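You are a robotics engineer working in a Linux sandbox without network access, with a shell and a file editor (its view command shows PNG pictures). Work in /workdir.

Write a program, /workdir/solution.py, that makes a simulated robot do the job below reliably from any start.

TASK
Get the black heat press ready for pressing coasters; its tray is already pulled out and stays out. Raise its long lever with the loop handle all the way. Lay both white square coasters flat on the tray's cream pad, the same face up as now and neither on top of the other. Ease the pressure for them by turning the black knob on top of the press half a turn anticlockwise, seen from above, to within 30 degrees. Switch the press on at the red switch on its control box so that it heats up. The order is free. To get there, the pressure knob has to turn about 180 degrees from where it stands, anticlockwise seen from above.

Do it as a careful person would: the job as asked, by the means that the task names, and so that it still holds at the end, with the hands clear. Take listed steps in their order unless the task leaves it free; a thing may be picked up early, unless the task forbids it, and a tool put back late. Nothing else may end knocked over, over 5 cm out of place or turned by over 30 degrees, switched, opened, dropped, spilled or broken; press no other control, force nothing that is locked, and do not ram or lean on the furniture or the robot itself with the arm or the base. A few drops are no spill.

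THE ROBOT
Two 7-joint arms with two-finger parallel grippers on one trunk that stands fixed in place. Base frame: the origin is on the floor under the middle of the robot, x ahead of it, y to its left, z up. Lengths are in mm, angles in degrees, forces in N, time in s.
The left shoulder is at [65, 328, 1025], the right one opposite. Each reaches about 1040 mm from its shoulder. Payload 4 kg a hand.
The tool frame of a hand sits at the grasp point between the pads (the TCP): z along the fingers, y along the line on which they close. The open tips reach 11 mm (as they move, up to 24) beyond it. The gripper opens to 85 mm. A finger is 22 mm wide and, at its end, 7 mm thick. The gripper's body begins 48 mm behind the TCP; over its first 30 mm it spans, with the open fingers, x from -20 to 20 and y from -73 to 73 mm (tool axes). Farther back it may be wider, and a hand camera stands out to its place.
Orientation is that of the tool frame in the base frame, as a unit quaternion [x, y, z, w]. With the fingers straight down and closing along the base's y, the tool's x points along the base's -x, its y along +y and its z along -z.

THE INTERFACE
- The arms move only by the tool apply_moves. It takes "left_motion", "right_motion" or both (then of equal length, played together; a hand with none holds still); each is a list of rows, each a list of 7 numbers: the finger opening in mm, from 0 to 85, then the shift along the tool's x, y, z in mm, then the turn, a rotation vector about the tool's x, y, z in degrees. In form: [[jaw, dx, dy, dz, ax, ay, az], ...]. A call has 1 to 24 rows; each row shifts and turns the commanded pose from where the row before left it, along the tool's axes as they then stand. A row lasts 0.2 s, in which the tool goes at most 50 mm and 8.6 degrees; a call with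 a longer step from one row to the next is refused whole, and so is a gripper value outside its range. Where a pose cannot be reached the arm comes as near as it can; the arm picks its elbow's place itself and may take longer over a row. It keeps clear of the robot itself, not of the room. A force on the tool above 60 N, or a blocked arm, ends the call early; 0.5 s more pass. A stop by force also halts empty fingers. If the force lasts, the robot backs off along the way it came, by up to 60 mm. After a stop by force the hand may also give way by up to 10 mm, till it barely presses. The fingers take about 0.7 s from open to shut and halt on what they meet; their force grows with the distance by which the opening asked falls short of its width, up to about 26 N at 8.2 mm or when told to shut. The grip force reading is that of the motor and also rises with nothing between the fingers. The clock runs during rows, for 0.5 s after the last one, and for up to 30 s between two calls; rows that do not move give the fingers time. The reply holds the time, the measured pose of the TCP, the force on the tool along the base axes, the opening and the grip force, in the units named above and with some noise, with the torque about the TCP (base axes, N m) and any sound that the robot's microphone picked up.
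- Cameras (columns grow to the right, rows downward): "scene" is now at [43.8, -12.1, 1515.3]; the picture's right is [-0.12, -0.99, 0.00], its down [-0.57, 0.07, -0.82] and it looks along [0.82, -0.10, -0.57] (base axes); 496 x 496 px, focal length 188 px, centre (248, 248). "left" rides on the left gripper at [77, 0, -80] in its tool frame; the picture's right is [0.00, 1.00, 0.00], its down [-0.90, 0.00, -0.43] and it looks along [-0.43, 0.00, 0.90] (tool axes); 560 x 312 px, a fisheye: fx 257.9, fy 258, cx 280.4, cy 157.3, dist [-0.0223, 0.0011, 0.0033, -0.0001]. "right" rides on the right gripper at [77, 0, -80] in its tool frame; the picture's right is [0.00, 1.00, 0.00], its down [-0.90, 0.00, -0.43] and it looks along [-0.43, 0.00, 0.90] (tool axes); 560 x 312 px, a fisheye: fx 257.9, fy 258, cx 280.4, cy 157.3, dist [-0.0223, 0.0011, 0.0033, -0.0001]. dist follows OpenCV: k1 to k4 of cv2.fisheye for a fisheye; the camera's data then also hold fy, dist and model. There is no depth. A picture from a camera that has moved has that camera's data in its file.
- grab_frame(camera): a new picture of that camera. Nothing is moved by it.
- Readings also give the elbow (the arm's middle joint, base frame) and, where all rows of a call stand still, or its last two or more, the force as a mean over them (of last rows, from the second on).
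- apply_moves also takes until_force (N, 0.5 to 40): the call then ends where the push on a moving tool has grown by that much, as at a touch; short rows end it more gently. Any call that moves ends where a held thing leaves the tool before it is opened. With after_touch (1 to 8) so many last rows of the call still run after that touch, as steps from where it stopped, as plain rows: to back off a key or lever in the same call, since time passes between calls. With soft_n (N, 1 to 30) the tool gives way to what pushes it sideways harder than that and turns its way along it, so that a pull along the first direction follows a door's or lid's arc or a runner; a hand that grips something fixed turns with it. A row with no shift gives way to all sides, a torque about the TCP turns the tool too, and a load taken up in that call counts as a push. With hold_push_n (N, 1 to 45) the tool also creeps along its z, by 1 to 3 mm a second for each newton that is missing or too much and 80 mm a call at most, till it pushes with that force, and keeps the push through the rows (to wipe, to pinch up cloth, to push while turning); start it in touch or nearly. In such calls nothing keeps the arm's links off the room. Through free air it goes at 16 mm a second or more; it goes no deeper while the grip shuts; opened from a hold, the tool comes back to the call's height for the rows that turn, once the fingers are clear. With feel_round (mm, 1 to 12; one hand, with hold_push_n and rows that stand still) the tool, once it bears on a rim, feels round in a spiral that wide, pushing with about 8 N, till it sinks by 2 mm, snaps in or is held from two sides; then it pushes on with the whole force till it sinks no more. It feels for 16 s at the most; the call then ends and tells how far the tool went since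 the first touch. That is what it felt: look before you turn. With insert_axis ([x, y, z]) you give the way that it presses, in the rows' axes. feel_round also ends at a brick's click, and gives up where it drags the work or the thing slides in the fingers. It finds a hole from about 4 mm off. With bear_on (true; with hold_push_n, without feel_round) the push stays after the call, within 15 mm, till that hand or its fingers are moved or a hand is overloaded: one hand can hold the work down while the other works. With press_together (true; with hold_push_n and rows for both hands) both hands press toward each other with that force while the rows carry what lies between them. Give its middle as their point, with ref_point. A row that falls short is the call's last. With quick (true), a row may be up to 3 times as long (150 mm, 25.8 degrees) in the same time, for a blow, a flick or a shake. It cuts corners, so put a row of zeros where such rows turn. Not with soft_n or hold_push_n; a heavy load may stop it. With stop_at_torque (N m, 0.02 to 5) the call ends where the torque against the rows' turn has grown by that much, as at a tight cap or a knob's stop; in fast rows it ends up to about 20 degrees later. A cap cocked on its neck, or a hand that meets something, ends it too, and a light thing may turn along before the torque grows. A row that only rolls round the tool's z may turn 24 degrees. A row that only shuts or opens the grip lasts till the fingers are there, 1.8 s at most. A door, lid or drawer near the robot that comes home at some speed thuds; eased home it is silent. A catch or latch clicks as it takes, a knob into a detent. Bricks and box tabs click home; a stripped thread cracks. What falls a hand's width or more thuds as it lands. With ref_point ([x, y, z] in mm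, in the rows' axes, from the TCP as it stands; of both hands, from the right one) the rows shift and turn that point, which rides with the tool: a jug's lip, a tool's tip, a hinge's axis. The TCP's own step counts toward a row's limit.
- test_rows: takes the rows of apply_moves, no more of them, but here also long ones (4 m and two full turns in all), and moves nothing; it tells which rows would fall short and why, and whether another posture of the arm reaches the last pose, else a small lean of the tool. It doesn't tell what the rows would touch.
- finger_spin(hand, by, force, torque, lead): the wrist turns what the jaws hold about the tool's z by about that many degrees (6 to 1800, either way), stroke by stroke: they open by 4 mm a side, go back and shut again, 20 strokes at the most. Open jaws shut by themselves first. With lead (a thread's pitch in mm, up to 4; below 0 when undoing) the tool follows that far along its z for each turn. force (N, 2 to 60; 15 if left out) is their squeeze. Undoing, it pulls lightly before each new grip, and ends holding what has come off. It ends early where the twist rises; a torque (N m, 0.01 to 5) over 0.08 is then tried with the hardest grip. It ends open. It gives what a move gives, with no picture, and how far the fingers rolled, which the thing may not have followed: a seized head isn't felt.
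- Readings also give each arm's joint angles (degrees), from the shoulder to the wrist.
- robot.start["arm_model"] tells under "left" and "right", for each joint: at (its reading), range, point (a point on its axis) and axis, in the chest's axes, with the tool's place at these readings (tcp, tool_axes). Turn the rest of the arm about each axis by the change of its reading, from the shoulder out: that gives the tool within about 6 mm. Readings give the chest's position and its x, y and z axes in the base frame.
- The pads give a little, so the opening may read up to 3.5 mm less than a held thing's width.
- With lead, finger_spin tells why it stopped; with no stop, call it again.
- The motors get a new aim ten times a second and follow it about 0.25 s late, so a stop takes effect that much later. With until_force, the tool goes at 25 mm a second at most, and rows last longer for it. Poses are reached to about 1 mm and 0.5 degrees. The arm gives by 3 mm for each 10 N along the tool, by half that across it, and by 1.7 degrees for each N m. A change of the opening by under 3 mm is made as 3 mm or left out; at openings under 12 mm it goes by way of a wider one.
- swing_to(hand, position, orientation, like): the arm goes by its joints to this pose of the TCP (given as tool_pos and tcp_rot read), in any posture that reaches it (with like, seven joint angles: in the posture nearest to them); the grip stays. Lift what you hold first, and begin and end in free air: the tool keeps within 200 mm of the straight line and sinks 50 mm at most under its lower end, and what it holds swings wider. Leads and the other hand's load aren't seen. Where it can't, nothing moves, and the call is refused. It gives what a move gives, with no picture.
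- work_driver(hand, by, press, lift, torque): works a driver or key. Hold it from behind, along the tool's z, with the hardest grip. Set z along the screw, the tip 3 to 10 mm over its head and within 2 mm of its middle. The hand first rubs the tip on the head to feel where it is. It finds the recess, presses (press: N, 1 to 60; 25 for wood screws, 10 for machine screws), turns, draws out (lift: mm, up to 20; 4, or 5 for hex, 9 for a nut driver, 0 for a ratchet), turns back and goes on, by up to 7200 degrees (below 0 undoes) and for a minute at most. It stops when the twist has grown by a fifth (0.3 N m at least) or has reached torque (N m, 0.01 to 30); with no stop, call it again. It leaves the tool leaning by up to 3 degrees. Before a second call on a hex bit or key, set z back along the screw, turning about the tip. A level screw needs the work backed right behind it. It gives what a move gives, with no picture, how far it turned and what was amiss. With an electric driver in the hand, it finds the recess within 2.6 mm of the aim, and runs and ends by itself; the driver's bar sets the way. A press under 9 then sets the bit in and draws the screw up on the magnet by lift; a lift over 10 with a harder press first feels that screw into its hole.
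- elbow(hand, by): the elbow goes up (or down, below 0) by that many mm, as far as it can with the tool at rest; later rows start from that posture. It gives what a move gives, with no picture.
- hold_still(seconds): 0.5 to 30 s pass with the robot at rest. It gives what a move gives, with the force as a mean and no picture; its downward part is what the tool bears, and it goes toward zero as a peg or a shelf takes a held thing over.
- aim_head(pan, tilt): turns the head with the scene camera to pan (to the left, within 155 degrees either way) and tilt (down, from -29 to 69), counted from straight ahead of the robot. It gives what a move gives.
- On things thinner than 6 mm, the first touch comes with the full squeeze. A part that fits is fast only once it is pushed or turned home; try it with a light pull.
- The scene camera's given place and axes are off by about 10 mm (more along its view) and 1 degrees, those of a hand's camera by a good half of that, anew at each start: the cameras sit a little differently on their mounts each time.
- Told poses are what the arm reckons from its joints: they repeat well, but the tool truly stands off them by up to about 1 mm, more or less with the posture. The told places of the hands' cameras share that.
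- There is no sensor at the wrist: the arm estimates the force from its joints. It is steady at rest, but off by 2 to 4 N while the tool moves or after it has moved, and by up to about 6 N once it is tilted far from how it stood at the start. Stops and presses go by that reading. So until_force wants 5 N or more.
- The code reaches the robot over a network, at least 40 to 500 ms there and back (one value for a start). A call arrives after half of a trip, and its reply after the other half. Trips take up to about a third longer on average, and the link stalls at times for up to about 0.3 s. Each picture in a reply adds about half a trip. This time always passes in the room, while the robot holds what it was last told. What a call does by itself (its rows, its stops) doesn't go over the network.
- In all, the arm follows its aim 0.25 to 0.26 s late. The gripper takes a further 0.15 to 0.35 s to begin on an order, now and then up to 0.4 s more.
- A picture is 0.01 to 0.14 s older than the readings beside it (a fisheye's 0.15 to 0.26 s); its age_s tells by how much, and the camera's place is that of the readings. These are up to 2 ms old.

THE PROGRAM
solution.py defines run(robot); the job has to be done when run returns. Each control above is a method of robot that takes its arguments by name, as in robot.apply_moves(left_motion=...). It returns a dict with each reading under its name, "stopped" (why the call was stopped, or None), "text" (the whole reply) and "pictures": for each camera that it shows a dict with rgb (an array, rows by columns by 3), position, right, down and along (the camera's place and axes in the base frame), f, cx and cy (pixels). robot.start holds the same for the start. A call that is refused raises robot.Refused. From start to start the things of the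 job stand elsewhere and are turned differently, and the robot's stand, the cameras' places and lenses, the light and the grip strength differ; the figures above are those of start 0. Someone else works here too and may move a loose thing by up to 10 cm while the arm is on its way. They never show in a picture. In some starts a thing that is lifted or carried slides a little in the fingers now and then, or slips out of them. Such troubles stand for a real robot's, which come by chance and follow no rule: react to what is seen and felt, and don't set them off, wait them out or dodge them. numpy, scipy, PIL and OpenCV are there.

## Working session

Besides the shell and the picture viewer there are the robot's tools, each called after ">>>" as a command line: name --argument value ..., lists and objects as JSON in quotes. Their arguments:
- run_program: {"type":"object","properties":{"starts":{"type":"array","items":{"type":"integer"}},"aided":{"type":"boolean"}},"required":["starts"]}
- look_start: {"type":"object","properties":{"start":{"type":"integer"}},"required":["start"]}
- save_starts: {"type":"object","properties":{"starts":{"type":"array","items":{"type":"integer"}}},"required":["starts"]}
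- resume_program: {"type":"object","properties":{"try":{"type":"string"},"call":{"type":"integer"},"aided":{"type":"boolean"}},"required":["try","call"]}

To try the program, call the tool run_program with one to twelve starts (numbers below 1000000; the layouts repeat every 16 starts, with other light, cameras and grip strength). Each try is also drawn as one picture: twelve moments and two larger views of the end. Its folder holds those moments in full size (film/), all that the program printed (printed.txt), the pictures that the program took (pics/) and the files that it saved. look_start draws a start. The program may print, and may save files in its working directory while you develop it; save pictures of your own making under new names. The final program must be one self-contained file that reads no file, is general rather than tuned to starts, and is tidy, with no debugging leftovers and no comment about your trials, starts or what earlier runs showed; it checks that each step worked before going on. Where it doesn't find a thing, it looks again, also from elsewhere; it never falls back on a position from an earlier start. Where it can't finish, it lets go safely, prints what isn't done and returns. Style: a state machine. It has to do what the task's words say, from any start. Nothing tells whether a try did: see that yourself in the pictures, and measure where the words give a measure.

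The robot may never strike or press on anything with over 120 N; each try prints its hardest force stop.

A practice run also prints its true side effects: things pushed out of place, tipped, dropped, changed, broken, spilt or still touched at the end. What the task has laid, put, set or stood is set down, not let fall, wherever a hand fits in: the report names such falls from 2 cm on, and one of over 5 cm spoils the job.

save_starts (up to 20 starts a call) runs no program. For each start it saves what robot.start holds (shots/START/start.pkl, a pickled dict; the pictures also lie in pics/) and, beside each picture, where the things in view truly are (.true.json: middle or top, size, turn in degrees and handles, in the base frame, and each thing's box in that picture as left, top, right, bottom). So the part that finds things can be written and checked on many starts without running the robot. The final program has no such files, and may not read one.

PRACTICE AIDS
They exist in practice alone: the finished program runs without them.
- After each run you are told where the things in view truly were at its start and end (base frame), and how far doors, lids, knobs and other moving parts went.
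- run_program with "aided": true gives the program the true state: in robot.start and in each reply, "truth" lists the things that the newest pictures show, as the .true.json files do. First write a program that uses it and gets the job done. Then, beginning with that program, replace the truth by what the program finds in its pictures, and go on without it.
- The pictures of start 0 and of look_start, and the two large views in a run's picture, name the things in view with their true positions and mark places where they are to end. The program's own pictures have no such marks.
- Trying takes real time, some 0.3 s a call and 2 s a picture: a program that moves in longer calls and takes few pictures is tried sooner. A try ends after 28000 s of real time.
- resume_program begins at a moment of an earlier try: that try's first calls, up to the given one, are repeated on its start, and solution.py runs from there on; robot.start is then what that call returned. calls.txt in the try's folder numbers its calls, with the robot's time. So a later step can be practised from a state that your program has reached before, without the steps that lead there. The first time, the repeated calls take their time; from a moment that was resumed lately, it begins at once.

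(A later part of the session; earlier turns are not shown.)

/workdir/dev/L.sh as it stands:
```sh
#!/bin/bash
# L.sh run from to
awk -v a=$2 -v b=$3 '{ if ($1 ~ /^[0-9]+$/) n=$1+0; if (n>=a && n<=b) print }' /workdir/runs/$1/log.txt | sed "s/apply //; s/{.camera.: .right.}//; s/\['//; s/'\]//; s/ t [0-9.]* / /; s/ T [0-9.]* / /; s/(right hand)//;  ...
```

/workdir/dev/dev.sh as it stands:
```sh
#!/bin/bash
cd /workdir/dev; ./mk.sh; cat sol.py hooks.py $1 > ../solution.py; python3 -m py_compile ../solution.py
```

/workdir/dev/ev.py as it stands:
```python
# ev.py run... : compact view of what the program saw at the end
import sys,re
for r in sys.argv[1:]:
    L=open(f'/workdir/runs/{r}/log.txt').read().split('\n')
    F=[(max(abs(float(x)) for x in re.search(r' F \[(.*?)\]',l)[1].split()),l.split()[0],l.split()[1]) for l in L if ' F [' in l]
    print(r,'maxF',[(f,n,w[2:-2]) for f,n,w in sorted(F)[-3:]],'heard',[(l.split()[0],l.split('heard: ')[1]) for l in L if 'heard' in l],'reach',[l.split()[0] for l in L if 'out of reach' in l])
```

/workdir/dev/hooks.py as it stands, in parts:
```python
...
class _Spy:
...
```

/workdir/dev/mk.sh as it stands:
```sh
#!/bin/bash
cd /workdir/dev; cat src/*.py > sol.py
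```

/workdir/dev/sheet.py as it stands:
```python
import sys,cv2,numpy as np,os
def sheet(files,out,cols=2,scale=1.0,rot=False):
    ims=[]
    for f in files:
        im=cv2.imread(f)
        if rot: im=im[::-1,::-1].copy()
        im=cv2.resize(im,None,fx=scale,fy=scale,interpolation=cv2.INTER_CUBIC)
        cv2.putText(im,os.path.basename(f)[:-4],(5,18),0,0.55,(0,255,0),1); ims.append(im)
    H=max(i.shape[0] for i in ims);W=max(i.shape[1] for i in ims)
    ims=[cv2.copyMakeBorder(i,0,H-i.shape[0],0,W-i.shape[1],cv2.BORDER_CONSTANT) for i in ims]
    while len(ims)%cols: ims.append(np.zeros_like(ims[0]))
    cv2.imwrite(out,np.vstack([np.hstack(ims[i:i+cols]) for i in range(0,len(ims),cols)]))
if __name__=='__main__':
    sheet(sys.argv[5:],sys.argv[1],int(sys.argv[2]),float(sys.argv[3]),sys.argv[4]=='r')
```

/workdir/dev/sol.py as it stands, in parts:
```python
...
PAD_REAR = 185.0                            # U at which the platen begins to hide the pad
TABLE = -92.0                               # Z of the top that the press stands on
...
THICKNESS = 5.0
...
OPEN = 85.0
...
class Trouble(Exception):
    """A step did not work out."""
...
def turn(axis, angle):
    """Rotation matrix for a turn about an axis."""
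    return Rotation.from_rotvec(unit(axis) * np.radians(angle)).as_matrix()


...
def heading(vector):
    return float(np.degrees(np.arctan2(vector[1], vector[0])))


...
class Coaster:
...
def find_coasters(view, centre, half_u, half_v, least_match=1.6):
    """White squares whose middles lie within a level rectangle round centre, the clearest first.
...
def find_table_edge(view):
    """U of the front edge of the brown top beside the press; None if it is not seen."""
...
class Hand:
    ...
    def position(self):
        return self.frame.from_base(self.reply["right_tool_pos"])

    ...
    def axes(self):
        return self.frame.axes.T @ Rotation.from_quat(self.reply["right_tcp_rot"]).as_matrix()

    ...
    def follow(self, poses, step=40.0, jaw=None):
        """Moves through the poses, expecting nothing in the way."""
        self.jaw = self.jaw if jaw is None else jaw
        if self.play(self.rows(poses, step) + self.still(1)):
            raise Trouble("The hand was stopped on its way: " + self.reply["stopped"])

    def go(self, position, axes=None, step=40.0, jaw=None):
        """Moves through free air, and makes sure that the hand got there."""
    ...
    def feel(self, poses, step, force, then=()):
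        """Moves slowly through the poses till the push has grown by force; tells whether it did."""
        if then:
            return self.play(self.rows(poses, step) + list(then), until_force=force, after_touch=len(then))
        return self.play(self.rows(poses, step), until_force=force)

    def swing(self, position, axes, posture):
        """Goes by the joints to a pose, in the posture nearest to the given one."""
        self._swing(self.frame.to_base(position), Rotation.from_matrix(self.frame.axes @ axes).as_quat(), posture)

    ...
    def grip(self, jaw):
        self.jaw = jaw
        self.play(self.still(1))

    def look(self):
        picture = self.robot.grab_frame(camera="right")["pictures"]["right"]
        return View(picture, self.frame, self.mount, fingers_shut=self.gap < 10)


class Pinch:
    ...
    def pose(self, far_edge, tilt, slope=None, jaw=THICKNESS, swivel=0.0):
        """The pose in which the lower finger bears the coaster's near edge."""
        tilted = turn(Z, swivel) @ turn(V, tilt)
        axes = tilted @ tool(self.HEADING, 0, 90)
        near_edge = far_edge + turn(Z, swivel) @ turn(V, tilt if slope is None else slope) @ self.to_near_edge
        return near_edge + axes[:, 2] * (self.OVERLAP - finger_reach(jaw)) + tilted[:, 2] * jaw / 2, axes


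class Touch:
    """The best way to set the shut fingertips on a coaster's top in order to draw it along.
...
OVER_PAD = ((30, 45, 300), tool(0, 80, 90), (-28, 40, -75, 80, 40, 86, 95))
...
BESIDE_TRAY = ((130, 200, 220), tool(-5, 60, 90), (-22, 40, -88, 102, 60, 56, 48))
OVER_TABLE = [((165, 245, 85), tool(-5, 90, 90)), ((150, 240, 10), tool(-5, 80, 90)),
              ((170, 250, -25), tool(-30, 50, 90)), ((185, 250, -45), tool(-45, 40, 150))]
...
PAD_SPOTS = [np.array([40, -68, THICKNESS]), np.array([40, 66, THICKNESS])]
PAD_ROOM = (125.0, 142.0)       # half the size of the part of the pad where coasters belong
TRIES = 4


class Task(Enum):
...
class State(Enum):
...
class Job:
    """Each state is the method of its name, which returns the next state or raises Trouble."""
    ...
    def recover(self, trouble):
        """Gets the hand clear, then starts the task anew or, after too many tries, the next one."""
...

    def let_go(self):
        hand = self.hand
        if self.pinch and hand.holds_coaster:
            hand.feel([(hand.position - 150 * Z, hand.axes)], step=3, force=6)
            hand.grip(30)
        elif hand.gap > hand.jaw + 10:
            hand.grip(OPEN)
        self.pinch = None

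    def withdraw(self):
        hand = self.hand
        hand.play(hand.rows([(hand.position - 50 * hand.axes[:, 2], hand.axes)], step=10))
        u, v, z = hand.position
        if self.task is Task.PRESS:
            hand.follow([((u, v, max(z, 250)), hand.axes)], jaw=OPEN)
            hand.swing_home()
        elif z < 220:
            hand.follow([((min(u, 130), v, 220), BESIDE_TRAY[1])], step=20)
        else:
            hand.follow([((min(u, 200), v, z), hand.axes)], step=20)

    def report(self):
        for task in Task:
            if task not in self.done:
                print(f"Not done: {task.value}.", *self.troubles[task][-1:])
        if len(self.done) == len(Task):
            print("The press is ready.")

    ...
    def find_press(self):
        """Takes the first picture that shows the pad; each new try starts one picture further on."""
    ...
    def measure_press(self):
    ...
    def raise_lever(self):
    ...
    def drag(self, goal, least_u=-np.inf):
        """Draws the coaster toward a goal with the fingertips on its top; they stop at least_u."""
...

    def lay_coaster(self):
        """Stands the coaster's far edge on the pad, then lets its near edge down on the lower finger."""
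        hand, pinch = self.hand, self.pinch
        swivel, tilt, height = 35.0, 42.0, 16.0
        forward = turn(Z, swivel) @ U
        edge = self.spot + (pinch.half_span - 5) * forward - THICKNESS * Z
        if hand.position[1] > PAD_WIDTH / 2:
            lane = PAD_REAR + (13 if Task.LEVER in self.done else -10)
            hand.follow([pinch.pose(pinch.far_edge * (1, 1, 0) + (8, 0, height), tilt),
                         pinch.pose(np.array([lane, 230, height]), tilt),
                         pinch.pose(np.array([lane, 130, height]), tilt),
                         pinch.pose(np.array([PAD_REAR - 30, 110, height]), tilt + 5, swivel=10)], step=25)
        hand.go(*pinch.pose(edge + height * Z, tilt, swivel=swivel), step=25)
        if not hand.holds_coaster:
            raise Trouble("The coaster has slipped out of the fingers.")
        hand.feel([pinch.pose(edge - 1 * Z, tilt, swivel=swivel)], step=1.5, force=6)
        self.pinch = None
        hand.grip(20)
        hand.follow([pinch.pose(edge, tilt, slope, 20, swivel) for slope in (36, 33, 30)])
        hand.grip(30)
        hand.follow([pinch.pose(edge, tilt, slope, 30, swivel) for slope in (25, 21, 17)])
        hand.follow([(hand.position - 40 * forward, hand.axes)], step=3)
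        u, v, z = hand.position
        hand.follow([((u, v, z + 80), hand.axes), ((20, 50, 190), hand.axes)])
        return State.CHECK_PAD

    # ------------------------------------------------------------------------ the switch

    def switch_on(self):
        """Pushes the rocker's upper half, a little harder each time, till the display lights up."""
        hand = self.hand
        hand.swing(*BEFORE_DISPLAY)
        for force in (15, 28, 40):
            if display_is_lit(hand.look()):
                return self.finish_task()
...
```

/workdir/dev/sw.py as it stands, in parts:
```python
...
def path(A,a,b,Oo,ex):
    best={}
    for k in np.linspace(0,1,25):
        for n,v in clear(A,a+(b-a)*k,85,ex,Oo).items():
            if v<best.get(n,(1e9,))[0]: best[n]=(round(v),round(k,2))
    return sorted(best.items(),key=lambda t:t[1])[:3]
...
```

```bash
cd /workdir/dev; python3 - <<'E'
p='src/80_job.py'; s=open(p).read()
old=s[s.index("    def let_go(self):"):s.index("    def withdraw(self):")]
new='''    def let_go(self):
        """Frees the fingers; a coaster in them is first put back where it was picked up."""
        hand = self.hand
        if self.pinch and hand.holds_coaster:
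            hand.follow([pose for pose in self.way_to_pad()[::-1] if pose[0][1] > hand.position[1]], step=25)
            self.set_down(self.pinch.far_edge + 15 * U, swivel=0.0)
        elif hand.gap > hand.jaw + 10:
            hand.grip(OPEN)
        self.pinch = None

'''
s=s.replace(old,new)
old=s[s.index("    def lay_coaster(self):"):s.index("    # ------------------------------------------------------------------------ the switch")]
new='''    def way_to_pad(self):
        """Poses that lift the held coaster and bring it in, all the way over the table or the pad."""
        lane, pinch = PAD_REAR + (13 if Task.LEVER in self.done else -10), self.pinch
        return [pinch.pose(pinch.far_edge * (1, 1, 0) + (8, 0, CARRY_HEIGHT), CARRY_TILT),
                pinch.pose(np.array([lane, 230, CARRY_HEIGHT]), CARRY_TILT),
                pinch.pose(np.array([lane, 130, CARRY_HEIGHT]), CARRY_TILT),
                pinch.pose(np.array([PAD_REAR - 30, 110, CARRY_HEIGHT]), CARRY_TILT + 5, swivel=10)]

    def lay_coaster(self):
        hand, swivel = self.hand, 35.0
        hand.follow([pose for pose in self.way_to_pad() if pose[0][1] < hand.position[1] + 30], step=25)
        self.set_down(self.spot + (self.pinch.half_span - 5) * turn(Z, swivel) @ U - THICKNESS * Z, swivel)
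        u, v, z = hand.position
        hand.follow([((u, v, z + 80), hand.axes), ((20, 50, 190), hand.axes)])
        return State.CHECK_PAD

    def set_down(self, edge, swivel):
        """Stands the coaster's far edge there, then lets its near edge down on the lower finger."""
        hand, pinch = self.hand, self.pinch
        hand.go(*pinch.pose(edge + CARRY_HEIGHT * Z, CARRY_TILT, swivel=swivel), step=25)
        if not hand.holds_coaster:
            raise Trouble("The coaster has slipped out of the fingers.")
        hand.feel([pinch.pose(edge - 1 * Z, CARRY_TILT, swivel=swivel)], step=1.5, force=6)
        self.pinch = None
        for jaw, slopes in ((20, (36, 33, 30)), (30, (25, 21, 17))):
            hand.grip(jaw)
            hand.follow([pinch.pose(edge, CARRY_TILT, slope, jaw, swivel) for slope in slopes])
        hand.follow([(hand.position - 40 * turn(Z, swivel) @ U, hand.axes)], step=3)

'''
s=s.replace(old,new)
s=s.replace("TRIES = 4\n","CARRY_HEIGHT = 16.0             # of a held coaster's far edge\nCARRY_TILT = 42.0\nTRIES = 4\n")
open(p,'w').write(s)
E
cat > /tmp/x.py <<'E'

# dev: first push a coaster to a hard place, then do the job
HARD={0:('r',(292,146)),1:('r',(340,140)),2:('r',(230,128)),3:('l',(215,335)),4:('r',(350,170)),5:('r',(300,235))}
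def run(robot):
    spy=_Spy(robot); job=Job(spy)
    import os
    job.find_press(); job.measure_press()
    job.raise_lever_done=None
    job.task=Task.LEVER; job.raise_lever()
    job.done|={Task.KNOB,Task.SWITCH}
    hand=job.hand
    hand.swing(*OVER_PAD); hand.go(*BESIDE_TRAY[:2]); hand.go(*OVER_TABLE[0]); view=hand.look()
    job.table_edge=find_table_edge(view)
    found=find_coasters(view, np.array([250, 220, TABLE + THICKNESS]), 105, 115)
    print([(c.middle[:2],c.yaw) for c in found])
    job.coaster=min(found,key=lambda c:c.middle[1])
    key=int(round(max(found,key=lambda c:c.middle[1]).middle[0]))
    goal=GOAL(found)
    print('goal',goal)
    job.task=Task.COASTERS
    job.drag(np.array([*goal,TABLE+THICKNESS]))
    hand.go(*OVER_TABLE[0],jaw=OPEN)
    state=State.FIND_COASTER; job.spot=PAD_SPOTS[0]; job.reviewed=True
    while state is not State.DONE:
        try: state=getattr(job,state.name.lower())()
        except (Trouble, robot.Refused) as t: state=job.recover(t)
    job.report()
def GOAL(found):
    l=max(found,key=lambda c:c.middle[1]).middle[0]; r=min(found,key=lambda c:c.middle[1]).middle[0]
    if r>275: return (350,150)
    if r>255: return (330,135)
    if l>260: return (292,146)
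    if l>245: return (215,126)
    return (275,130)
E
./dev.sh /tmp/x.py; python3 - <<'E'
import sys; sys.path.insert(0,'/workdir/dev')
from sol import *
np.set_printoptions(precision=0,suppress=True)
for c,g in (((281,165),(350,150)),((266,173),(330,135)),((217,174),(292,146)),((217,174),(215,126)),((217,174),(275,130))):
    t=Touch(Coaster(np.array([*c,-87.]),0),np.array([*g,-87.])); t2=Touch(Coaster(np.array([*g,-87.]),0),np.array([170,265,-87.]))
    print(c,g,t.spot,round(t.room,1),round(heading(t.axes[:,2])),'|',t2.spot,round(t2.room,1),round(heading(t2.axes[:,2])))
E
```

```text
(281, 165) (350, 150) [245. 177. -87.] -2.9 -40 | [314. 162. -87.] -2.9 -40
(266, 173) (330, 135) [236. 209. -87.] 8.3 -40 | [294. 171. -87.] 7.1 -40
(217, 174) (292, 146) [181. 210. -87.] 10.0 -25 | [256. 182. -87.] 10.0 -25
(217, 174) (215, 126) [217. 192. -87.] 8.5 -58 | [215. 150. -87.] 7.2 -58
(217, 174) (275, 130) [217. 192. -87.] 11.6 -58 | [269. 154. -87.] 8.1 -58
```

>>> run_program --starts '[108,107,100,106,104]'

```text
start 108: the program crashed; ended at 77 s after 37 calls; force stops 0; side effects: none; picture: runs/022_start108/film.png
truly, at the start (base frame, mm): heat press lever middle [704.0, 98.0, 1115.0], turned to -0.0 degrees (shut 0.0, open 75.0); blank coaster middle [523.0, 107.0, 722.0], turned 50.0 degrees; heat press pad top [549.0, -278.0, 812.0], turned -45.0 degrees; blank coaster middle [633.0, 46.0, 722.0], turned 39.0 degrees; pressure knob middle [969.0, -170.0, 1145.0], turned to -0.0 degrees (shut -270.0, open 270.0); red power switch middle [839.0, -292.0, 937.0], turned to -0.0 degrees (shut 0.0, open 22.0); pearl vinyl roll middle [545.0, 401.0, 1018.0], turned -45.0 degrees; roll end cap middle [413.0, 269.0, 908.0], turned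 -45.0 degrees; opal vinyl roll middle [582.0, 365.0, 1021.0], turned -45.0 degrees; pale vinyl roll middle [541.0, 398.0, 965.0], turned -45.0 degrees; roll end cap middle [451.0, 233.0, 909.0], turned -45.0 degrees; bronze vinyl roll middle [577.0, 361.0, 965.0], turned -45.0 degrees; glitter gold vinyl roll middle [529.0, 385.0, 908.0], turned -45.0 degrees; satin black vinyl roll middle [634.0, 302.0, 1027.0], turned -45.0 degrees; roll end cap middle [555.0, 140.0, 1027.0], turned -45.0 degrees; glitter purple vinyl roll middle [567.0, 350.0, 909.0], turned -45.0 degrees
truly, at the end (base frame, mm): heat press lever middle [797.0, 4.0, 1257.0], turned to 75.0 degrees (shut 0.0, open 75.0); blank coaster middle [523.0, 107.0, 722.0], turned 50.0 degrees; heat press pad top [549.0, -278.0, 812.0], turned -45.0 degrees; blank coaster middle [633.0, 46.0, 722.0], turned 39.0 degrees; pressure knob middle [969.0, -170.0, 1145.0], turned to 0.4 degrees (shut -270.0, open 270.0); red power switch middle [839.0, -292.0, 937.0], turned to -0.0 degrees (shut 0.0, open 22.0); roll end cap middle [553.0, 134.0, 911.0], turned -45.0 degrees; roll end cap middle [546.0, 136.0, 973.0], turned -45.0 degrees; roll end cap middle [509.0, 168.0, 857.0], turned -45.0 degrees; roll end cap middle [507.0, 174.0, 917.0], turned -45.0 degrees; roll end cap middle [555.0, 140.0, 1027.0], turned -45.0 degrees; pearl vinyl roll middle [545.0, 401.0, 1018.0], turned -45.0 degrees; roll end cap middle [451.0, 233.0, 909.0], turned -45.0 degrees; roll end cap middle [413.0, 269.0, 908.0], turned -45.0 degrees; opal vinyl roll middle [582.0, 365.0, 1021.0], turned -45.0 degrees; pale vinyl roll middle [541.0, 398.0, 965.0], turned -45.0 degrees
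truly, parts that move: heat press lever turns from 0 (shut) to 75 (open) degrees: -0 at the start, -0 to 75 on the way, 75 at the end; pressure knob turns from -270 (shut) to 270 (open) degrees: -0 at the start, -0 to 0.4 on the way, 0.4 at the end; red power switch turns from 0 (shut) to 22 (open) degrees: -0 at the start, -0 to -0 on the way, -0 at the end; heat press tray slides from 0 (shut) to 310 (open) mm: 310 at the start, 310 to 310 on the way, 310 at the end; heat press start key slides from 0 (shut) to 2 (open) mm: -0 at the start, -0 to -0 on the way, -0 at the end; heat press plus key slides from 0 (shut) to 2 (open) mm: -0 at the start, -0 to -0 on the way, -0 at the end; toggle link turns from -3 (shut) to 140 (open) degrees: -0 at the start, -0 to 132.8 on the way, 132.8 at the end
[(array([253., 291.]), 6.0), (array([287.5, 169.5]), -6.0)]
goal (350, 150)
Traceback (most recent call last):
  File "solution.py", line 1129, in run
    job.drag(np.array([*goal,TABLE+THICKNESS]))
    ~~~~~~~~^^^^^^^^^^^^^^^^^^^^^^^^^^^^^^^^^^^
  File "solution.py", line 953, in drag
    raise Trouble("A coaster lies where the hand does not fit.")
<run_path>.Trouble: A coaster lies where the hand does not fit.

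start 107: the program ran to its end; ended at 293 s after 126 calls; force stops 0; side effects: none; picture: runs/022_start107/film.png
truly, at the start (base frame, mm): heat press lever middle [704.0, 98.0, 1115.0], turned to -0.0 degrees (shut 0.0, open 75.0); blank coaster middle [509.0, 78.0, 722.0], turned -45.0 degrees; heat press pad top [549.0, -279.0, 812.0], turned -45.0 degrees; blank coaster middle [617.0, 33.0, 722.0], turned -45.0 degrees; pressure knob middle [969.0, -170.0, 1145.0], turned to -0.0 degrees (shut -270.0, open 270.0); red power switch middle [839.0, -292.0, 937.0], turned to -0.0 degrees (shut 0.0, open 22.0); pearl vinyl roll middle [545.0, 401.0, 1018.0], turned -45.0 degrees; roll end cap middle [413.0, 269.0, 908.0], turned -45.0 degrees; opal vinyl roll middle [582.0, 365.0, 1021.0], turned -45.0 degrees; pale vinyl roll middle [541.0, 398.0, 965.0], turned -45.0 degrees; roll end cap middle [451.0, 233.0, 909.0], turned -45.0 degrees; bronze vinyl roll middle [577.0, 361.0, 965.0], turned -45.0 degrees; glitter gold vinyl roll middle [529.0, 385.0, 908.0], turned -45.0 degrees; satin black vinyl roll middle [634.0, 302.0, 1027.0], turned -45.0 degrees; roll end cap middle [555.0, 140.0, 1027.0], turned -45.0 degrees; glitter purple vinyl roll middle [567.0, 350.0, 909.0], turned -45.0 degrees
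truly, at the end (base frame, mm): heat press lever middle [797.0, 4.0, 1257.0], turned to 75.0 degrees (shut 0.0, open 75.0); blank coaster middle [627.0, -296.0, 814.0], turned -12.0 degrees; heat press pad top [549.0, -279.0, 812.0], turned -45.0 degrees; blank coaster middle [532.0, -202.0, 814.0], turned -11.0 degrees; pressure knob middle [969.0, -170.0, 1145.0], turned to 0.7 degrees (shut -270.0, open 270.0); red power switch middle [839.0, -292.0, 937.0], turned to -0.0 degrees (shut 0.0, open 22.0); pearl vinyl roll middle [545.0, 401.0, 1018.0], turned -45.0 degrees; roll end cap middle [413.0, 269.0, 908.0], turned -45.0 degrees; opal vinyl roll middle [582.0, 365.0, 1021.0], turned -45.0 degrees; pale vinyl roll middle [541.0, 398.0, 965.0], turned -45.0 degrees; roll end cap middle [451.0, 233.0, 909.0], turned -45.0 degrees; bronze vinyl roll middle [577.0, 361.0, 965.0], turned -45.0 degrees; glitter gold vinyl roll middle [529.0, 385.0, 908.0], turned -45.0 degrees; satin black vinyl roll middle [634.0, 302.0, 1027.0], turned -45.0 degrees; roll end cap middle [555.0, 140.0, 1027.0], turned -45.0 degrees; glitter purple vinyl roll middle [567.0, 350.0, 909.0], turned -45.0 degrees
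truly, parts that move: heat press lever turns from 0 (shut) to 75 (open) degrees: -0 at the start, -0 to 75 on the way, 75 at the end; pressure knob turns from -270 (shut) to 270 (open) degrees: -0 at the start, -0 to 0.7 on the way, 0.7 at the end; red power switch turns from 0 (shut) to 22 (open) degrees: -0 at the start, -0 to -0 on the way, -0 at the end; heat press tray slides from 0 (shut) to 310 (open) mm: 310 at the start, 310 to 310 on the way, 310 at the end; heat press start key slides from 0 (shut) to 2 (open) mm: -0 at the start, -0 to -0 on the way, -0 at the end; heat press plus key slides from 0 (shut) to 2 (open) mm: -0 at the start, -0 to -0 on the way, -0 at the end; toggle link turns from -3 (shut) to 140 (open) degrees: -0 at the start, -0 to 132.8 on the way, 132.8 at the end; tray runners slides from -2 (shut) to 160 (open) mm: 155 at the start, 155 to 155 on the way, 155 at the end
[(array([221.5, 280.5]), 0.0), (array([266.5, 174. ]), 0.0)]
goal (330, 135)
The press is ready.

start 100: the program ran to its end; ended at 277 s after 126 calls; force stops 0; side effects: none; picture: runs/022_start100/film.png
truly, at the start (base frame, mm): heat press lever middle [704.0, 98.0, 1115.0], turned to -0.0 degrees (shut 0.0, open 75.0); blank coaster middle [537.0, 112.0, 722.0], turned -134.0 degrees; heat press pad top [549.0, -279.0, 812.0], turned -45.0 degrees; blank coaster middle [580.0, 0.0, 722.0], turned -45.0 degrees; pressure knob middle [969.0, -170.0, 1145.0], turned to -0.0 degrees (shut -270.0, open 270.0); red power switch middle [839.0, -292.0, 937.0], turned to -0.0 degrees (shut 0.0, open 22.0); pearl vinyl roll middle [545.0, 401.0, 1018.0], turned -45.0 degrees; roll end cap middle [413.0, 269.0, 908.0], turned -45.0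 degrees; opal vinyl roll middle [582.0, 365.0, 1021.0], turned -45.0 degrees; pale vinyl roll middle [541.0, 398.0, 965.0], turned -45.0 degrees; roll end cap middle [451.0, 233.0, 909.0], turned -45.0 degrees; bronze vinyl roll middle [577.0, 361.0, 965.0], turned -45.0 degrees; glitter gold vinyl roll middle [529.0, 385.0, 908.0], turned -45.0 degrees; satin black vinyl roll middle [634.0, 302.0, 1027.0], turned -45.0 degrees; roll end cap middle [555.0, 140.0, 1027.0], turned -45.0 degrees; glitter purple vinyl roll middle [567.0, 350.0, 909.0], turned -45.0 degrees
truly, at the end (base frame, mm): heat press lever middle [797.0, 4.0, 1257.0], turned to 75.0 degrees (shut 0.0, open 75.0); blank coaster middle [623.0, -287.0, 814.0], turned -95.0 degrees; heat press pad top [549.0, -279.0, 812.0], turned -45.0 degrees; blank coaster middle [531.0, -200.0, 814.0], turned -11.0 degrees; pressure knob middle [969.0, -170.0, 1145.0], turned to 0.7 degrees (shut -270.0, open 270.0); red power switch middle [839.0, -292.0, 937.0], turned to -0.0 degrees (shut 0.0, open 22.0); pearl vinyl roll middle [545.0, 401.0, 1018.0], turned -45.0 degrees; roll end cap middle [413.0, 269.0, 908.0], turned -45.0 degrees; opal vinyl roll middle [582.0, 365.0, 1021.0], turned -45.0 degrees; pale vinyl roll middle [541.0, 398.0, 965.0], turned -45.0 degrees; roll end cap middle [451.0, 233.0, 909.0], turned -45.0 degrees; bronze vinyl roll middle [577.0, 361.0, 965.0], turned -45.0 degrees; glitter gold vinyl roll middle [529.0, 385.0, 908.0], turned -45.0 degrees; satin black vinyl roll middle [634.0, 302.0, 1027.0], turned -45.0 degrees; roll end cap middle [555.0, 140.0, 1027.0], turned -45.0 degrees; glitter purple vinyl roll middle [567.0, 350.0, 909.0], turned -45.0 degrees
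truly, parts that move: heat press lever turns from 0 (shut) to 75 (open) degrees: -0 at the start, -0 to 75 on the way, 75 at the end; pressure knob turns from -270 (shut) to 270 (open) degrees: -0 at the start, -0 to 0.7 on the way, 0.7 at the end; red power switch turns from 0 (shut) to 22 (open) degrees: -0 at the start, -0 to -0 on the way, -0 at the end; heat press tray slides from 0 (shut) to 310 (open) mm: 310 at the start, 310 to 310 on the way, 310 at the end; heat press start key slides from 0 (shut) to 2 (open) mm: -0 at the start, -0 to -0 on the way, -0 at the end; heat press minus key slides from 0 (shut) to 2 (open) mm: -0 at the start, -0 to -0 on the way, -0 at the end; heat press plus key slides from 0 (shut) to 2 (open) mm: -0 at the start, -0 to -0 on the way, -0 at the end; toggle link turns from -3 (shut) to 140 (open) degrees: -0 at the start, -0 to 132.8 on the way, 132.8 at the end
[(array([217. , 175.5]), 1.5), (array([265., 285.]), 1.5)]
goal (292, 146)
The press is ready.

start 106: the program ran to its end; ended at 436 s after 199 calls; force stops 0; side effects: none; picture: runs/022_start106/film.png
truly, at the start (base frame, mm): heat press lever middle [704.0, 98.0, 1115.0], turned to -0.0 degrees (shut 0.0, open 75.0); blank coaster middle [518.0, 110.0, 722.0], turned -141.0 degrees; heat press pad top [549.0, -279.0, 812.0], turned -45.0 degrees; blank coaster middle [580.0, 0.0, 722.0], turned -45.0 degrees; pressure knob middle [969.0, -170.0, 1145.0], turned to -0.0 degrees (shut -270.0, open 270.0); red power switch middle [839.0, -292.0, 937.0], turned to -0.0 degrees (shut 0.0, open 22.0); pearl vinyl roll middle [545.0, 401.0, 1018.0], turned -45.0 degrees; roll end cap middle [413.0, 269.0, 908.0], turned -45.0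 degrees; opal vinyl roll middle [582.0, 365.0, 1021.0], turned -45.0 degrees; pale vinyl roll middle [541.0, 398.0, 965.0], turned -45.0 degrees; roll end cap middle [451.0, 233.0, 909.0], turned -45.0 degrees; bronze vinyl roll middle [577.0, 361.0, 965.0], turned -45.0 degrees; glitter gold vinyl roll middle [529.0, 385.0, 908.0], turned -45.0 degrees; satin black vinyl roll middle [634.0, 302.0, 1027.0], turned -45.0 degrees; roll end cap middle [555.0, 140.0, 1027.0], turned -45.0 degrees; glitter purple vinyl roll middle [567.0, 350.0, 909.0], turned -45.0 degrees
truly, at the end (base frame, mm): heat press lever middle [797.0, 4.0, 1257.0], turned to 75.0 degrees (shut 0.0, open 75.0); blank coaster middle [626.0, -289.0, 814.0], turned -104.0 degrees; heat press pad top [549.0, -279.0, 812.0], turned -45.0 degrees; blank coaster middle [528.0, -200.0, 814.0], turned -11.0 degrees; pressure knob middle [969.0, -170.0, 1145.0], turned to 0.7 degrees (shut -270.0, open 270.0); red power switch middle [839.0, -292.0, 937.0], turned to -0.0 degrees (shut 0.0, open 22.0); pearl vinyl roll middle [545.0, 401.0, 1018.0], turned -45.0 degrees; roll end cap middle [413.0, 269.0, 908.0], turned -45.0 degrees; opal vinyl roll middle [582.0, 365.0, 1021.0], turned -45.0 degrees; pale vinyl roll middle [541.0, 398.0, 965.0], turned -45.0 degrees; roll end cap middle [451.0, 233.0, 909.0], turned -45.0 degrees; bronze vinyl roll middle [577.0, 361.0, 965.0], turned -45.0 degrees; glitter gold vinyl roll middle [529.0, 385.0, 908.0], turned -45.0 degrees; satin black vinyl roll middle [634.0, 302.0, 1027.0], turned -45.0 degrees; roll end cap middle [555.0, 140.0, 1027.0], turned -45.0 degrees; glitter purple vinyl roll middle [567.0, 350.0, 909.0], turned -45.0 degrees
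truly, parts that move: heat press lever turns from 0 (shut) to 75 (open) degrees: -0 at the start, -0 to 75 on the way, 75 at the end; pressure knob turns from -270 (shut) to 270 (open) degrees: -0 at the start, -0 to 0.7 on the way, 0.7 at the end; red power switch turns from 0 (shut) to 22 (open) degrees: -0 at the start, -0 to -0 on the way, -0 at the end; heat press tray slides from 0 (shut) to 310 (open) mm: 310 at the start, 310 to 310 on the way, 310 at the end; heat press start key slides from 0 (shut) to 2 (open) mm: -0 at the start, -0 to -0 on the way, -0 at the end; heat press plus key slides from 0 (shut) to 2 (open) mm: -0 at the start, -0 to -0 on the way, -0 at the end; toggle link turns from -3 (shut) to 140 (open) degrees: -0 at the start, -0 to 132.8 on the way, 132.8 at the end; tray runners slides from -2 (shut) to 160 (open) mm: 155 at the start, 155 to 155 on the way, 155 at the end
[(array([251.5, 295.5]), -6.0), (array([218.5, 174. ]), 0.0)]
goal (215, 126)
moved? call 99 [212.5 127.5] None
moved? call 108 [212.5 129. ] None
moved? call 117 [212.5 129. ] None
moved? call 126 [214. 129.] None
moved? call 135 [212.5 129. ] None
moved? call 144 [214. 129.] None
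TROUBLE at call 160 COASTERS A coaster does not come to where it is wanted.
The press is ready.

start 104: the program ran to its end; ended at 287 s after 137 calls; force stops 0; side effects: none; picture: runs/022_start104/film.png
truly, at the start (base frame, mm): heat press lever middle [704.0, 98.0, 1115.0], turned to -0.0 degrees (shut 0.0, open 75.0); blank coaster middle [496.0, 91.0, 722.0], turned 139.0 degrees; heat press pad top [549.0, -278.0, 812.0], turned -45.0 degrees; blank coaster middle [580.0, 0.0, 722.0], turned -45.0 degrees; pressure knob middle [969.0, -170.0, 1145.0], turned to -0.0 degrees (shut -270.0, open 270.0); pearl vinyl roll middle [545.0, 401.0, 1018.0], turned -45.0 degrees; roll end cap middle [413.0, 269.0, 908.0], turned -45.0 degrees; opal vinyl roll middle [582.0, 365.0, 1021.0], turned -45.0 degrees; pale vinyl roll middle [541.0, 398.0, 965.0], turned -45.0 degrees; roll end cap middle [451.0, 233.0, 909.0], turned -45.0 degrees; bronze vinyl roll middle [577.0, 361.0, 965.0], turned -45.0 degrees; glitter gold vinyl roll middle [529.0, 385.0, 908.0], turned -45.0 degrees; satin black vinyl roll middle [634.0, 302.0, 1027.0], turned -45.0 degrees; roll end cap middle [555.0, 140.0, 1027.0], turned -45.0 degrees; glitter purple vinyl roll middle [567.0, 350.0, 909.0], turned -45.0 degrees; roll end cap middle [507.0, 174.0, 917.0], turned -45.0 degrees
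truly, at the end (base frame, mm): heat press lever middle [797.0, 4.0, 1257.0], turned to 75.0 degrees (shut 0.0, open 75.0); blank coaster middle [625.0, -289.0, 814.0], turned 169.0 degrees; heat press pad top [549.0, -278.0, 812.0], turned -45.0 degrees; blank coaster middle [536.0, -198.0, 814.0], turned -21.0 degrees; pressure knob middle [969.0, -170.0, 1145.0], turned to 0.6 degrees (shut -270.0, open 270.0); red power switch middle [839.0, -292.0, 937.0], turned to -0.0 degrees (shut 0.0, open 22.0); pearl vinyl roll middle [545.0, 401.0, 1018.0], turned -45.0 degrees; roll end cap middle [413.0, 269.0, 908.0], turned -45.0 degrees; opal vinyl roll middle [582.0, 365.0, 1021.0], turned -45.0 degrees; pale vinyl roll middle [541.0, 398.0, 965.0], turned -45.0 degrees; roll end cap middle [451.0, 233.0, 909.0], turned -45.0 degrees; bronze vinyl roll middle [577.0, 361.0, 965.0], turned -45.0 degrees; glitter gold vinyl roll middle [529.0, 385.0, 908.0], turned -45.0 degrees; satin black vinyl roll middle [634.0, 302.0, 1027.0], turned -45.0 degrees; roll end cap middle [555.0, 140.0, 1027.0], turned -45.0 degrees; glitter purple vinyl roll middle [567.0, 350.0, 909.0], turned -45.0 degrees
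truly, parts that move: heat press lever turns from 0 (shut) to 75 (open) degrees: -0 at the start, -0 to 75 on the way, 75 at the end; pressure knob turns from -270 (shut) to 270 (open) degrees: -0 at the start, -0 to 0.6 on the way, 0.6 at the end; red power switch turns from 0 (shut) to 22 (open) degrees: -0 at the start, -0 to -0 on the way, -0 at the end; heat press tray slides from 0 (shut) to 310 (open) mm: 310 at the start, 310 to 310 on the way, 310 at the end; heat press start key slides from 0 (shut) to 2 (open) mm: -0 at the start, -0 to -0 on the way, -0 at the end; heat press plus key slides from 0 (shut) to 2 (open) mm: -0 at the start, -0 to -0 on the way, -0 at the end; toggle link turns from -3 (shut) to 140 (open) degrees: -0 at the start, -0 to 132.8 on the way, 132.8 at the end; tray runners slides from -2 (shut) to 160 (open) mm: 155 at the start, 155 to 155 on the way, 155 at the end
[(array([221.5, 297. ]), 4.5), (array([218.5, 175.5]), 1.5)]
goal (275, 130)
The press is ready.
```

```bash
cd /workdir/dev; python3 ev.py 022_start107 022_start100 022_start106 022_start104; ./L.sh 022_start106 88 112 150; ./L.sh 022_start106 144 175 150 | grep -v "apply\|False" | cut -c1-140; ls ../runs/022_start106/pics | grep png | tr '\n' ' '
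```

```text
022_start107 maxF [(8.4, '43', 'drag:965'), (8.8, '67', 'pick_coaster:989'), (8.9, '28', 'ease_lever_home:828')] heard [('27', 'thud')] reach []
022_start100 maxF [(7.8, '113', 'pick_coaster:989'), (8.3, '44', 'drag:966'), (11.7, '28', 'ease_lever_home:828')] heard [] reach []
022_start106 maxF [(8.3, '56', 'drag:966'), (9.3, '174', 'drag:965'), (9.7, '28', 'ease_lever_home:828')] heard [('27', 'thud')] reach []
022_start104 maxF [(9.7, '27', 'ease_lever_home:828'), (10.1, '100', 'drag:965'), (13.8, '28', 'ease_lever_home:828')] heard [] reach []
88 lay_coaster:1009 9 [ 20.1 50.1 190.2] yp 9 39 F [ 1.2 -1.2 -0.3] g 30.0 q [3,17,24,121,104,-57,53]
89 check_pad:892 1 [ 19.9 49.6 190. ] yp 9 39 F [ 1. -1.3 -0.1] g 85.1 q [3,18,24,121,104,-57,53]
90 check_pad:893 swing 0 [ 30. 45.3 299.9] yp 0 80 F [-1.2 -0.2 0.2] g 85.1 q [-30,34,-75,72,32,87,97]
91 check_pad:894 PIC 
 cand [ 47.5 -62.5] 31.5 3.07 True
 cand [-78.5 99.5] 0.0 1.74 True
 tint [0.16,0.01]
92 find_coaster:922 7 [129.7 199.8 220.7] yp -5 60 F [ 0.5 -0.6 -0.2] g 85.1 q [-19,26,-69,102,39,41,64]
93 find_coaster:924 5 [164.9 245. 84.3] yp -160 90 F [1.3 0.1 0.1] g 85.1 q [13,51,-53,75,40,73,64]
94 find_coaster:925 PIC 
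 cand [212.5 127.5] -4.5 1.91 True
 touch [214.4 151.4 -87. ] 8.6 -58
95 drag:954 20 [124.4 216.4 31.4] yp -58 30 F [-0.5 -0.6 0.3] g 0.0 q [88,53,33,119,-94,-34,16]
96 drag:955 3 [174. 215.2 -18.3] yp -58 30 F [-0.8 -0.6 0.9] g 0.0 q [83,61,30,108,-98,-33,19]
97 drag:956 14 [205. 164.8 -52.8] yp -58 30 F [-0.2 0.5 0.6] g 0.0 q [78,68,34,104,-90,-28,12]
98 drag:958 14 [205.7 165.4 -65.3] yp -58 30 F [-1.5 1.2 1.3] g 0.0 q [78,70,33,103,-89,-28,11] stopped in row 10 : the force on the tool changed by a
99 look_again:938 PIC 
NOT THERE
100 drag:968 4 [205.5 165.4 -53.3] yp -58 30 F [-0.4 0.1 0.1] g 0.0 q [78,68,34,103,-90,-28,12]
101 drag:969 7 [124.4 216.9 31. ] yp -58 30 F [-0.4 0.1 -1.1] g 0.0 q [88,53,33,118,-95,-34,16]
102 find_coaster:924 20 [164.6 245.1 85.1] yp -160 90 F [-0.2 0.1 -0.5] g 85.1 q [30,41,-16,76,11,64,83]
103 find_coaster:925 PIC 
 cand [212.5 129. ] -4.5 1.94 True
 touch [214.4 152.9 -87. ] 10.0 -58
104 drag:954 20 [124.5 217.9 31. ] yp -58 30 F [-0. 0.1 0.5] g 0.0 q [93,55,40,119,-97,-28,17]
105 drag:955 3 [173.3 217.5 -18.5] yp -58 30 F [-1. -0. 0.8] g 0.0 q [87,63,36,108,-102,-29,21]
106 drag:956 15 [205.7 166.2 -53.4] yp -58 30 F [-0.6 0.4 1.2] g 0.0 q [82,70,40,103,-94,-22,14]
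107 drag:958 13 [205.7 165.9 -65.4] yp -58 30 F [-0.6 -0.1 2.6] g 0.0 q [82,72,40,103,-93,-22,11] stopped in row 10 : the force on the tool changed by
108 look_again:938 PIC 
NOT THERE
109 drag:968 4 [205.9 165.7 -53.3] yp -58 30 F [-0.3 -0.1 0.9] g 0.0 q [82,71,40,103,-94,-22,13]
110 drag:969 7 [123.4 218.1 31.8] yp -58 30 F [-1.1 -0.6 -0.8] g 0.0 q [92,55,39,119,-98,-28,18]
111 find_coaster:924 20 [165.2 244.2 85.2] yp 110 90 F [-0.4 -0.5 0.8] g 85.1 q [29,42,-17,76,12,64,82]
112 find_coaster:925 PIC 
 cand [212.5 129. ] -4.5 1.96 True
 touch [214.4 152.9 -87. ] 10.0 -58
144 look_again:938 PIC 
NOT THERE
145 drag:968 4 [206.6 166.5 -58. ] yp -58 30 F [-1.6 -0.6 -0.1] g 0.0 q [77,68,32,103,-90,-29,12]
146 drag:969 7 [123.6 217.7 26.7] yp -58 30 F [0.3 1. 0. ] g 0.0 q [88,53,32,119,-94,-34,15]
147 find_coaster:924 20 [165.8 245.3 84.8] yp 166 90 F [ 0.4 -0.6 -0.2] g 85.1 q [31,41,-14,76,10,65,84]
148 find_coaster:925 PIC 
 cand [269.5 178.5] -4.5 2.52 True
 touch [257.5 179.4 -87. ] 7.5 -25
149 drag:954 8 [157.1 206.8 50.5] yp -24 48 F [-0.6 -0.3 0.2] g 0.0 q [68,36,35,125,11,-16,43]
150 drag:955 3 [206.9 207.3 0.3] yp -25 48 F [-0.6 0.1 0.7] g 0.0 q [65,46,32,116,9,-16,40]
151 drag:956 15 [249.7 186.9 -52.3] yp -25 48 F [ 0.1 -0.5 1.1] g 0.0 q [60,55,28,107,10,-18,39]
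152 drag:958 13 [250. 187.3 -64.7] yp -25 48 F [-1.9 0.3 2.3] g 0.0 q [59,57,28,107,10,-18,39] stopped in row 10 : the force on the tool cha
153 look_again:938 PIC 
 cand [269.5 178.5] -4.5 2.15 True
154 drag:965 3 [250. 187.1 -64.8] yp -25 48 F [-0.8 -0. 6.7] g 0.0 q [59,57,28,107,9,-19,39]
155 drag:966 24 [182.9 251.2 -64.7] yp -25 48 F [ 0.1 -0.6 5.6] g 0.0 q [73,56,32,120,0,-26,38]
156 drag:966 8 [161.3 273.1 -64.7] yp -25 48 F [ 0.5 -1.2 6.6] g 0.0 q [77,56,33,124,-3,-27,38]
157 drag:968 4 [159.4 274.7 -55.5] yp -24 48 F [-0.3 0.3 1.6] g 0.0 q [77,54,33,124,-2,-26,38]
158 drag:969 7 [ 69.1 293.2 49.2] yp -25 48 F [-1.4 0.6 0.1] g 0.0 q [94,34,46,139,-5,-19,45]
159 find_coaster:924 8 [165. 244.5 85.3] yp 20 90 F [-0.4 0.5 -0.1] g 85.1 q [37,40,-2,77,1,63,90]
160 find_coaster:925 PIC 
 cand [181. 267.] 7.5 3.47 True
TROUBLE Task.COASTERS A coaster does not come to where it is wanted.
161 withdraw:722 5 [164.4 244.7 135.4] yp -70 90 F [0.1 0.9 0.9] g 85.1 q [37,37,-2,72,2,70,90]
162 withdraw:728 6 [129.5 244.7 219.1] yp -5 60 F [ 0.1 -0.6 0.5] g 85.1 q [33,11,-5,105,0,34,92]
163 check_pad:892 1 [129.8 244.8 219.4] yp -5 60 F [ 0. -0.6 0.6] g 85.1 q [33,11,-5,105,0,34,92]
164 check_pad:893 swing 0 [ 30.1 44.8 300.2] yp -1 80 F [0.6 0.4 0.4] g 85.1 q [-31,34,-75,72,32,87,97]
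165 check_pad:894 PIC 
 cand [ 47.5 -62.5] 31.5 3.06 True
 cand [-78.5 99.5] 0.0 1.71 True
 tint [0.16,0.01]
166 find_coaster:922 7 [129.7 200.3 220.6] yp -5 60 F [0.8 0.5 0.7] g 85.1 q [-19,26,-70,102,40,42,64]
167 find_coaster:924 5 [165.4 245.1 84.2] yp -115 90 F [0.8 0.1 0.2] g 85.1 q [13,51,-52,75,40,73,63]
168 find_coaster:925 PIC 
 cand [181. 265.5] 7.5 3.44 True
 touch [181. 265.5 -87. ] 17.9 -15
169 drag:954 5 [ 94.6 275. 62.2] yp -14 62 F [ 0.7 -0.1 1.4] g 0.0 q [22,27,-31,123,77,22,2]
170 drag:955 3 [143.9 275.1 11.2] yp -15 62 F [-0.7 -0.3 1.6] g 0.0 q [28,37,-25,117,90,22,-10]
171 drag:956 14 [175.7 266.1 -49.9] yp -15 62 F [-0.2 -0.1 0.2] g 0.0 q [28,48,-24,112,106,23,-21]
172 drag:958 14 [175.6 266.5 -63. ] yp -15 62 F [-1.8 -0.9 1.1] g 0.0 q [28,50,-25,112,110,25,-25] stopped in row 10 : the force on the tool
173 look_again:938 PIC 
 cand [182.5 265.5] 6.0 2.19 True
174 drag:965 3 [176.4 266.8 -63.1] yp -15 62 F [-4.6 -0.5 9.3] g 0.0 q [27,50,-25,112,111,25,-26]
175 drag:966 3 [167.1 266.9 -63. ] yp -15 61 F [ 1. -0.7 5.8] g 0.0 q [26,50,-26,114,114,27,-29]
000_left.png 000_right.png 000_scene.png 001_right.png 004_right.png 006_right.png 009_right.png 011_right.png 014_right.png 016_right.png 022_right.png 043_right.png 048_right.png 055_right.png 064_right.png 071_right.png 078_right.png 085_right.png 092_right.png 094_right.png 116_right.png 120_right.png 126_right.png 131_right.png 137_right.png 141_right.png 147_right.png 152_right.png 157_right.png 162_right.png 168_right.png 172_right.png 178_right.png 183_right.png 188_right.png 196_right.png 201_right.png 205_right.png 210_right.png 217_right.png 219_right.png 239_right.png 
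```

```bash
cd /workdir/dev; P=../runs/022_start106/pics; python3 sheet.py a.png 2 1.0 n $P/120_right.png $P/126_right.png $P/178_right.png $P/183_right.png; ./L.sh 022_start106 138 148 150
```

```text
138 find_coaster:924 20 [164.8 245.3 85.2] yp -14 90 F [0.9 0.6 0.2] g 85.1 q [29,41,-16,77,12,64,82]
139 find_coaster:925 PIC 
 cand [214. 129.] -3.0 1.94 True
 touch [215.3 153. -87. ] 10.1 -58
140 drag:954 20 [124.4 217.4 32.5] yp -58 30 F [-1.4 -0. 0.4] g 0.0 q [88,52,32,118,-95,-34,16]
141 drag:955 3 [175.3 218.4 -19. ] yp -58 30 F [-1.8 0.2 1.1] g 0.0 q [83,61,30,108,-98,-34,19]
142 drag:956 14 [206.4 165.5 -52.5] yp -58 30 F [-0.7 -0.6 0.9] g 0.0 q [77,68,33,103,-90,-28,13]
143 drag:958 14 [206.4 166.8 -70.4] yp -58 30 F [-1.3 0.5 0.8] g 0.0 q [77,70,32,102,-90,-29,12] stopped in row 13 : the force on the tool changed by 
144 look_again:938 PIC 
NOT THERE
145 drag:968 4 [206.6 166.5 -58. ] yp -58 30 F [-1.6 -0.6 -0.1] g 0.0 q [77,68,32,103,-90,-29,12]
146 drag:969 7 [123.6 217.7 26.7] yp -58 30 F [0.3 1. 0. ] g 0.0 q [88,53,32,119,-94,-34,15]
147 find_coaster:924 20 [165.8 245.3 84.8] yp 166 90 F [ 0.4 -0.6 -0.2] g 85.1 q [31,41,-14,76,10,65,84]
148 find_coaster:925 PIC 
 cand [269.5 178.5] -4.5 2.52 True
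 touch [257.5 179.4 -87. ] 7.5 -25
```

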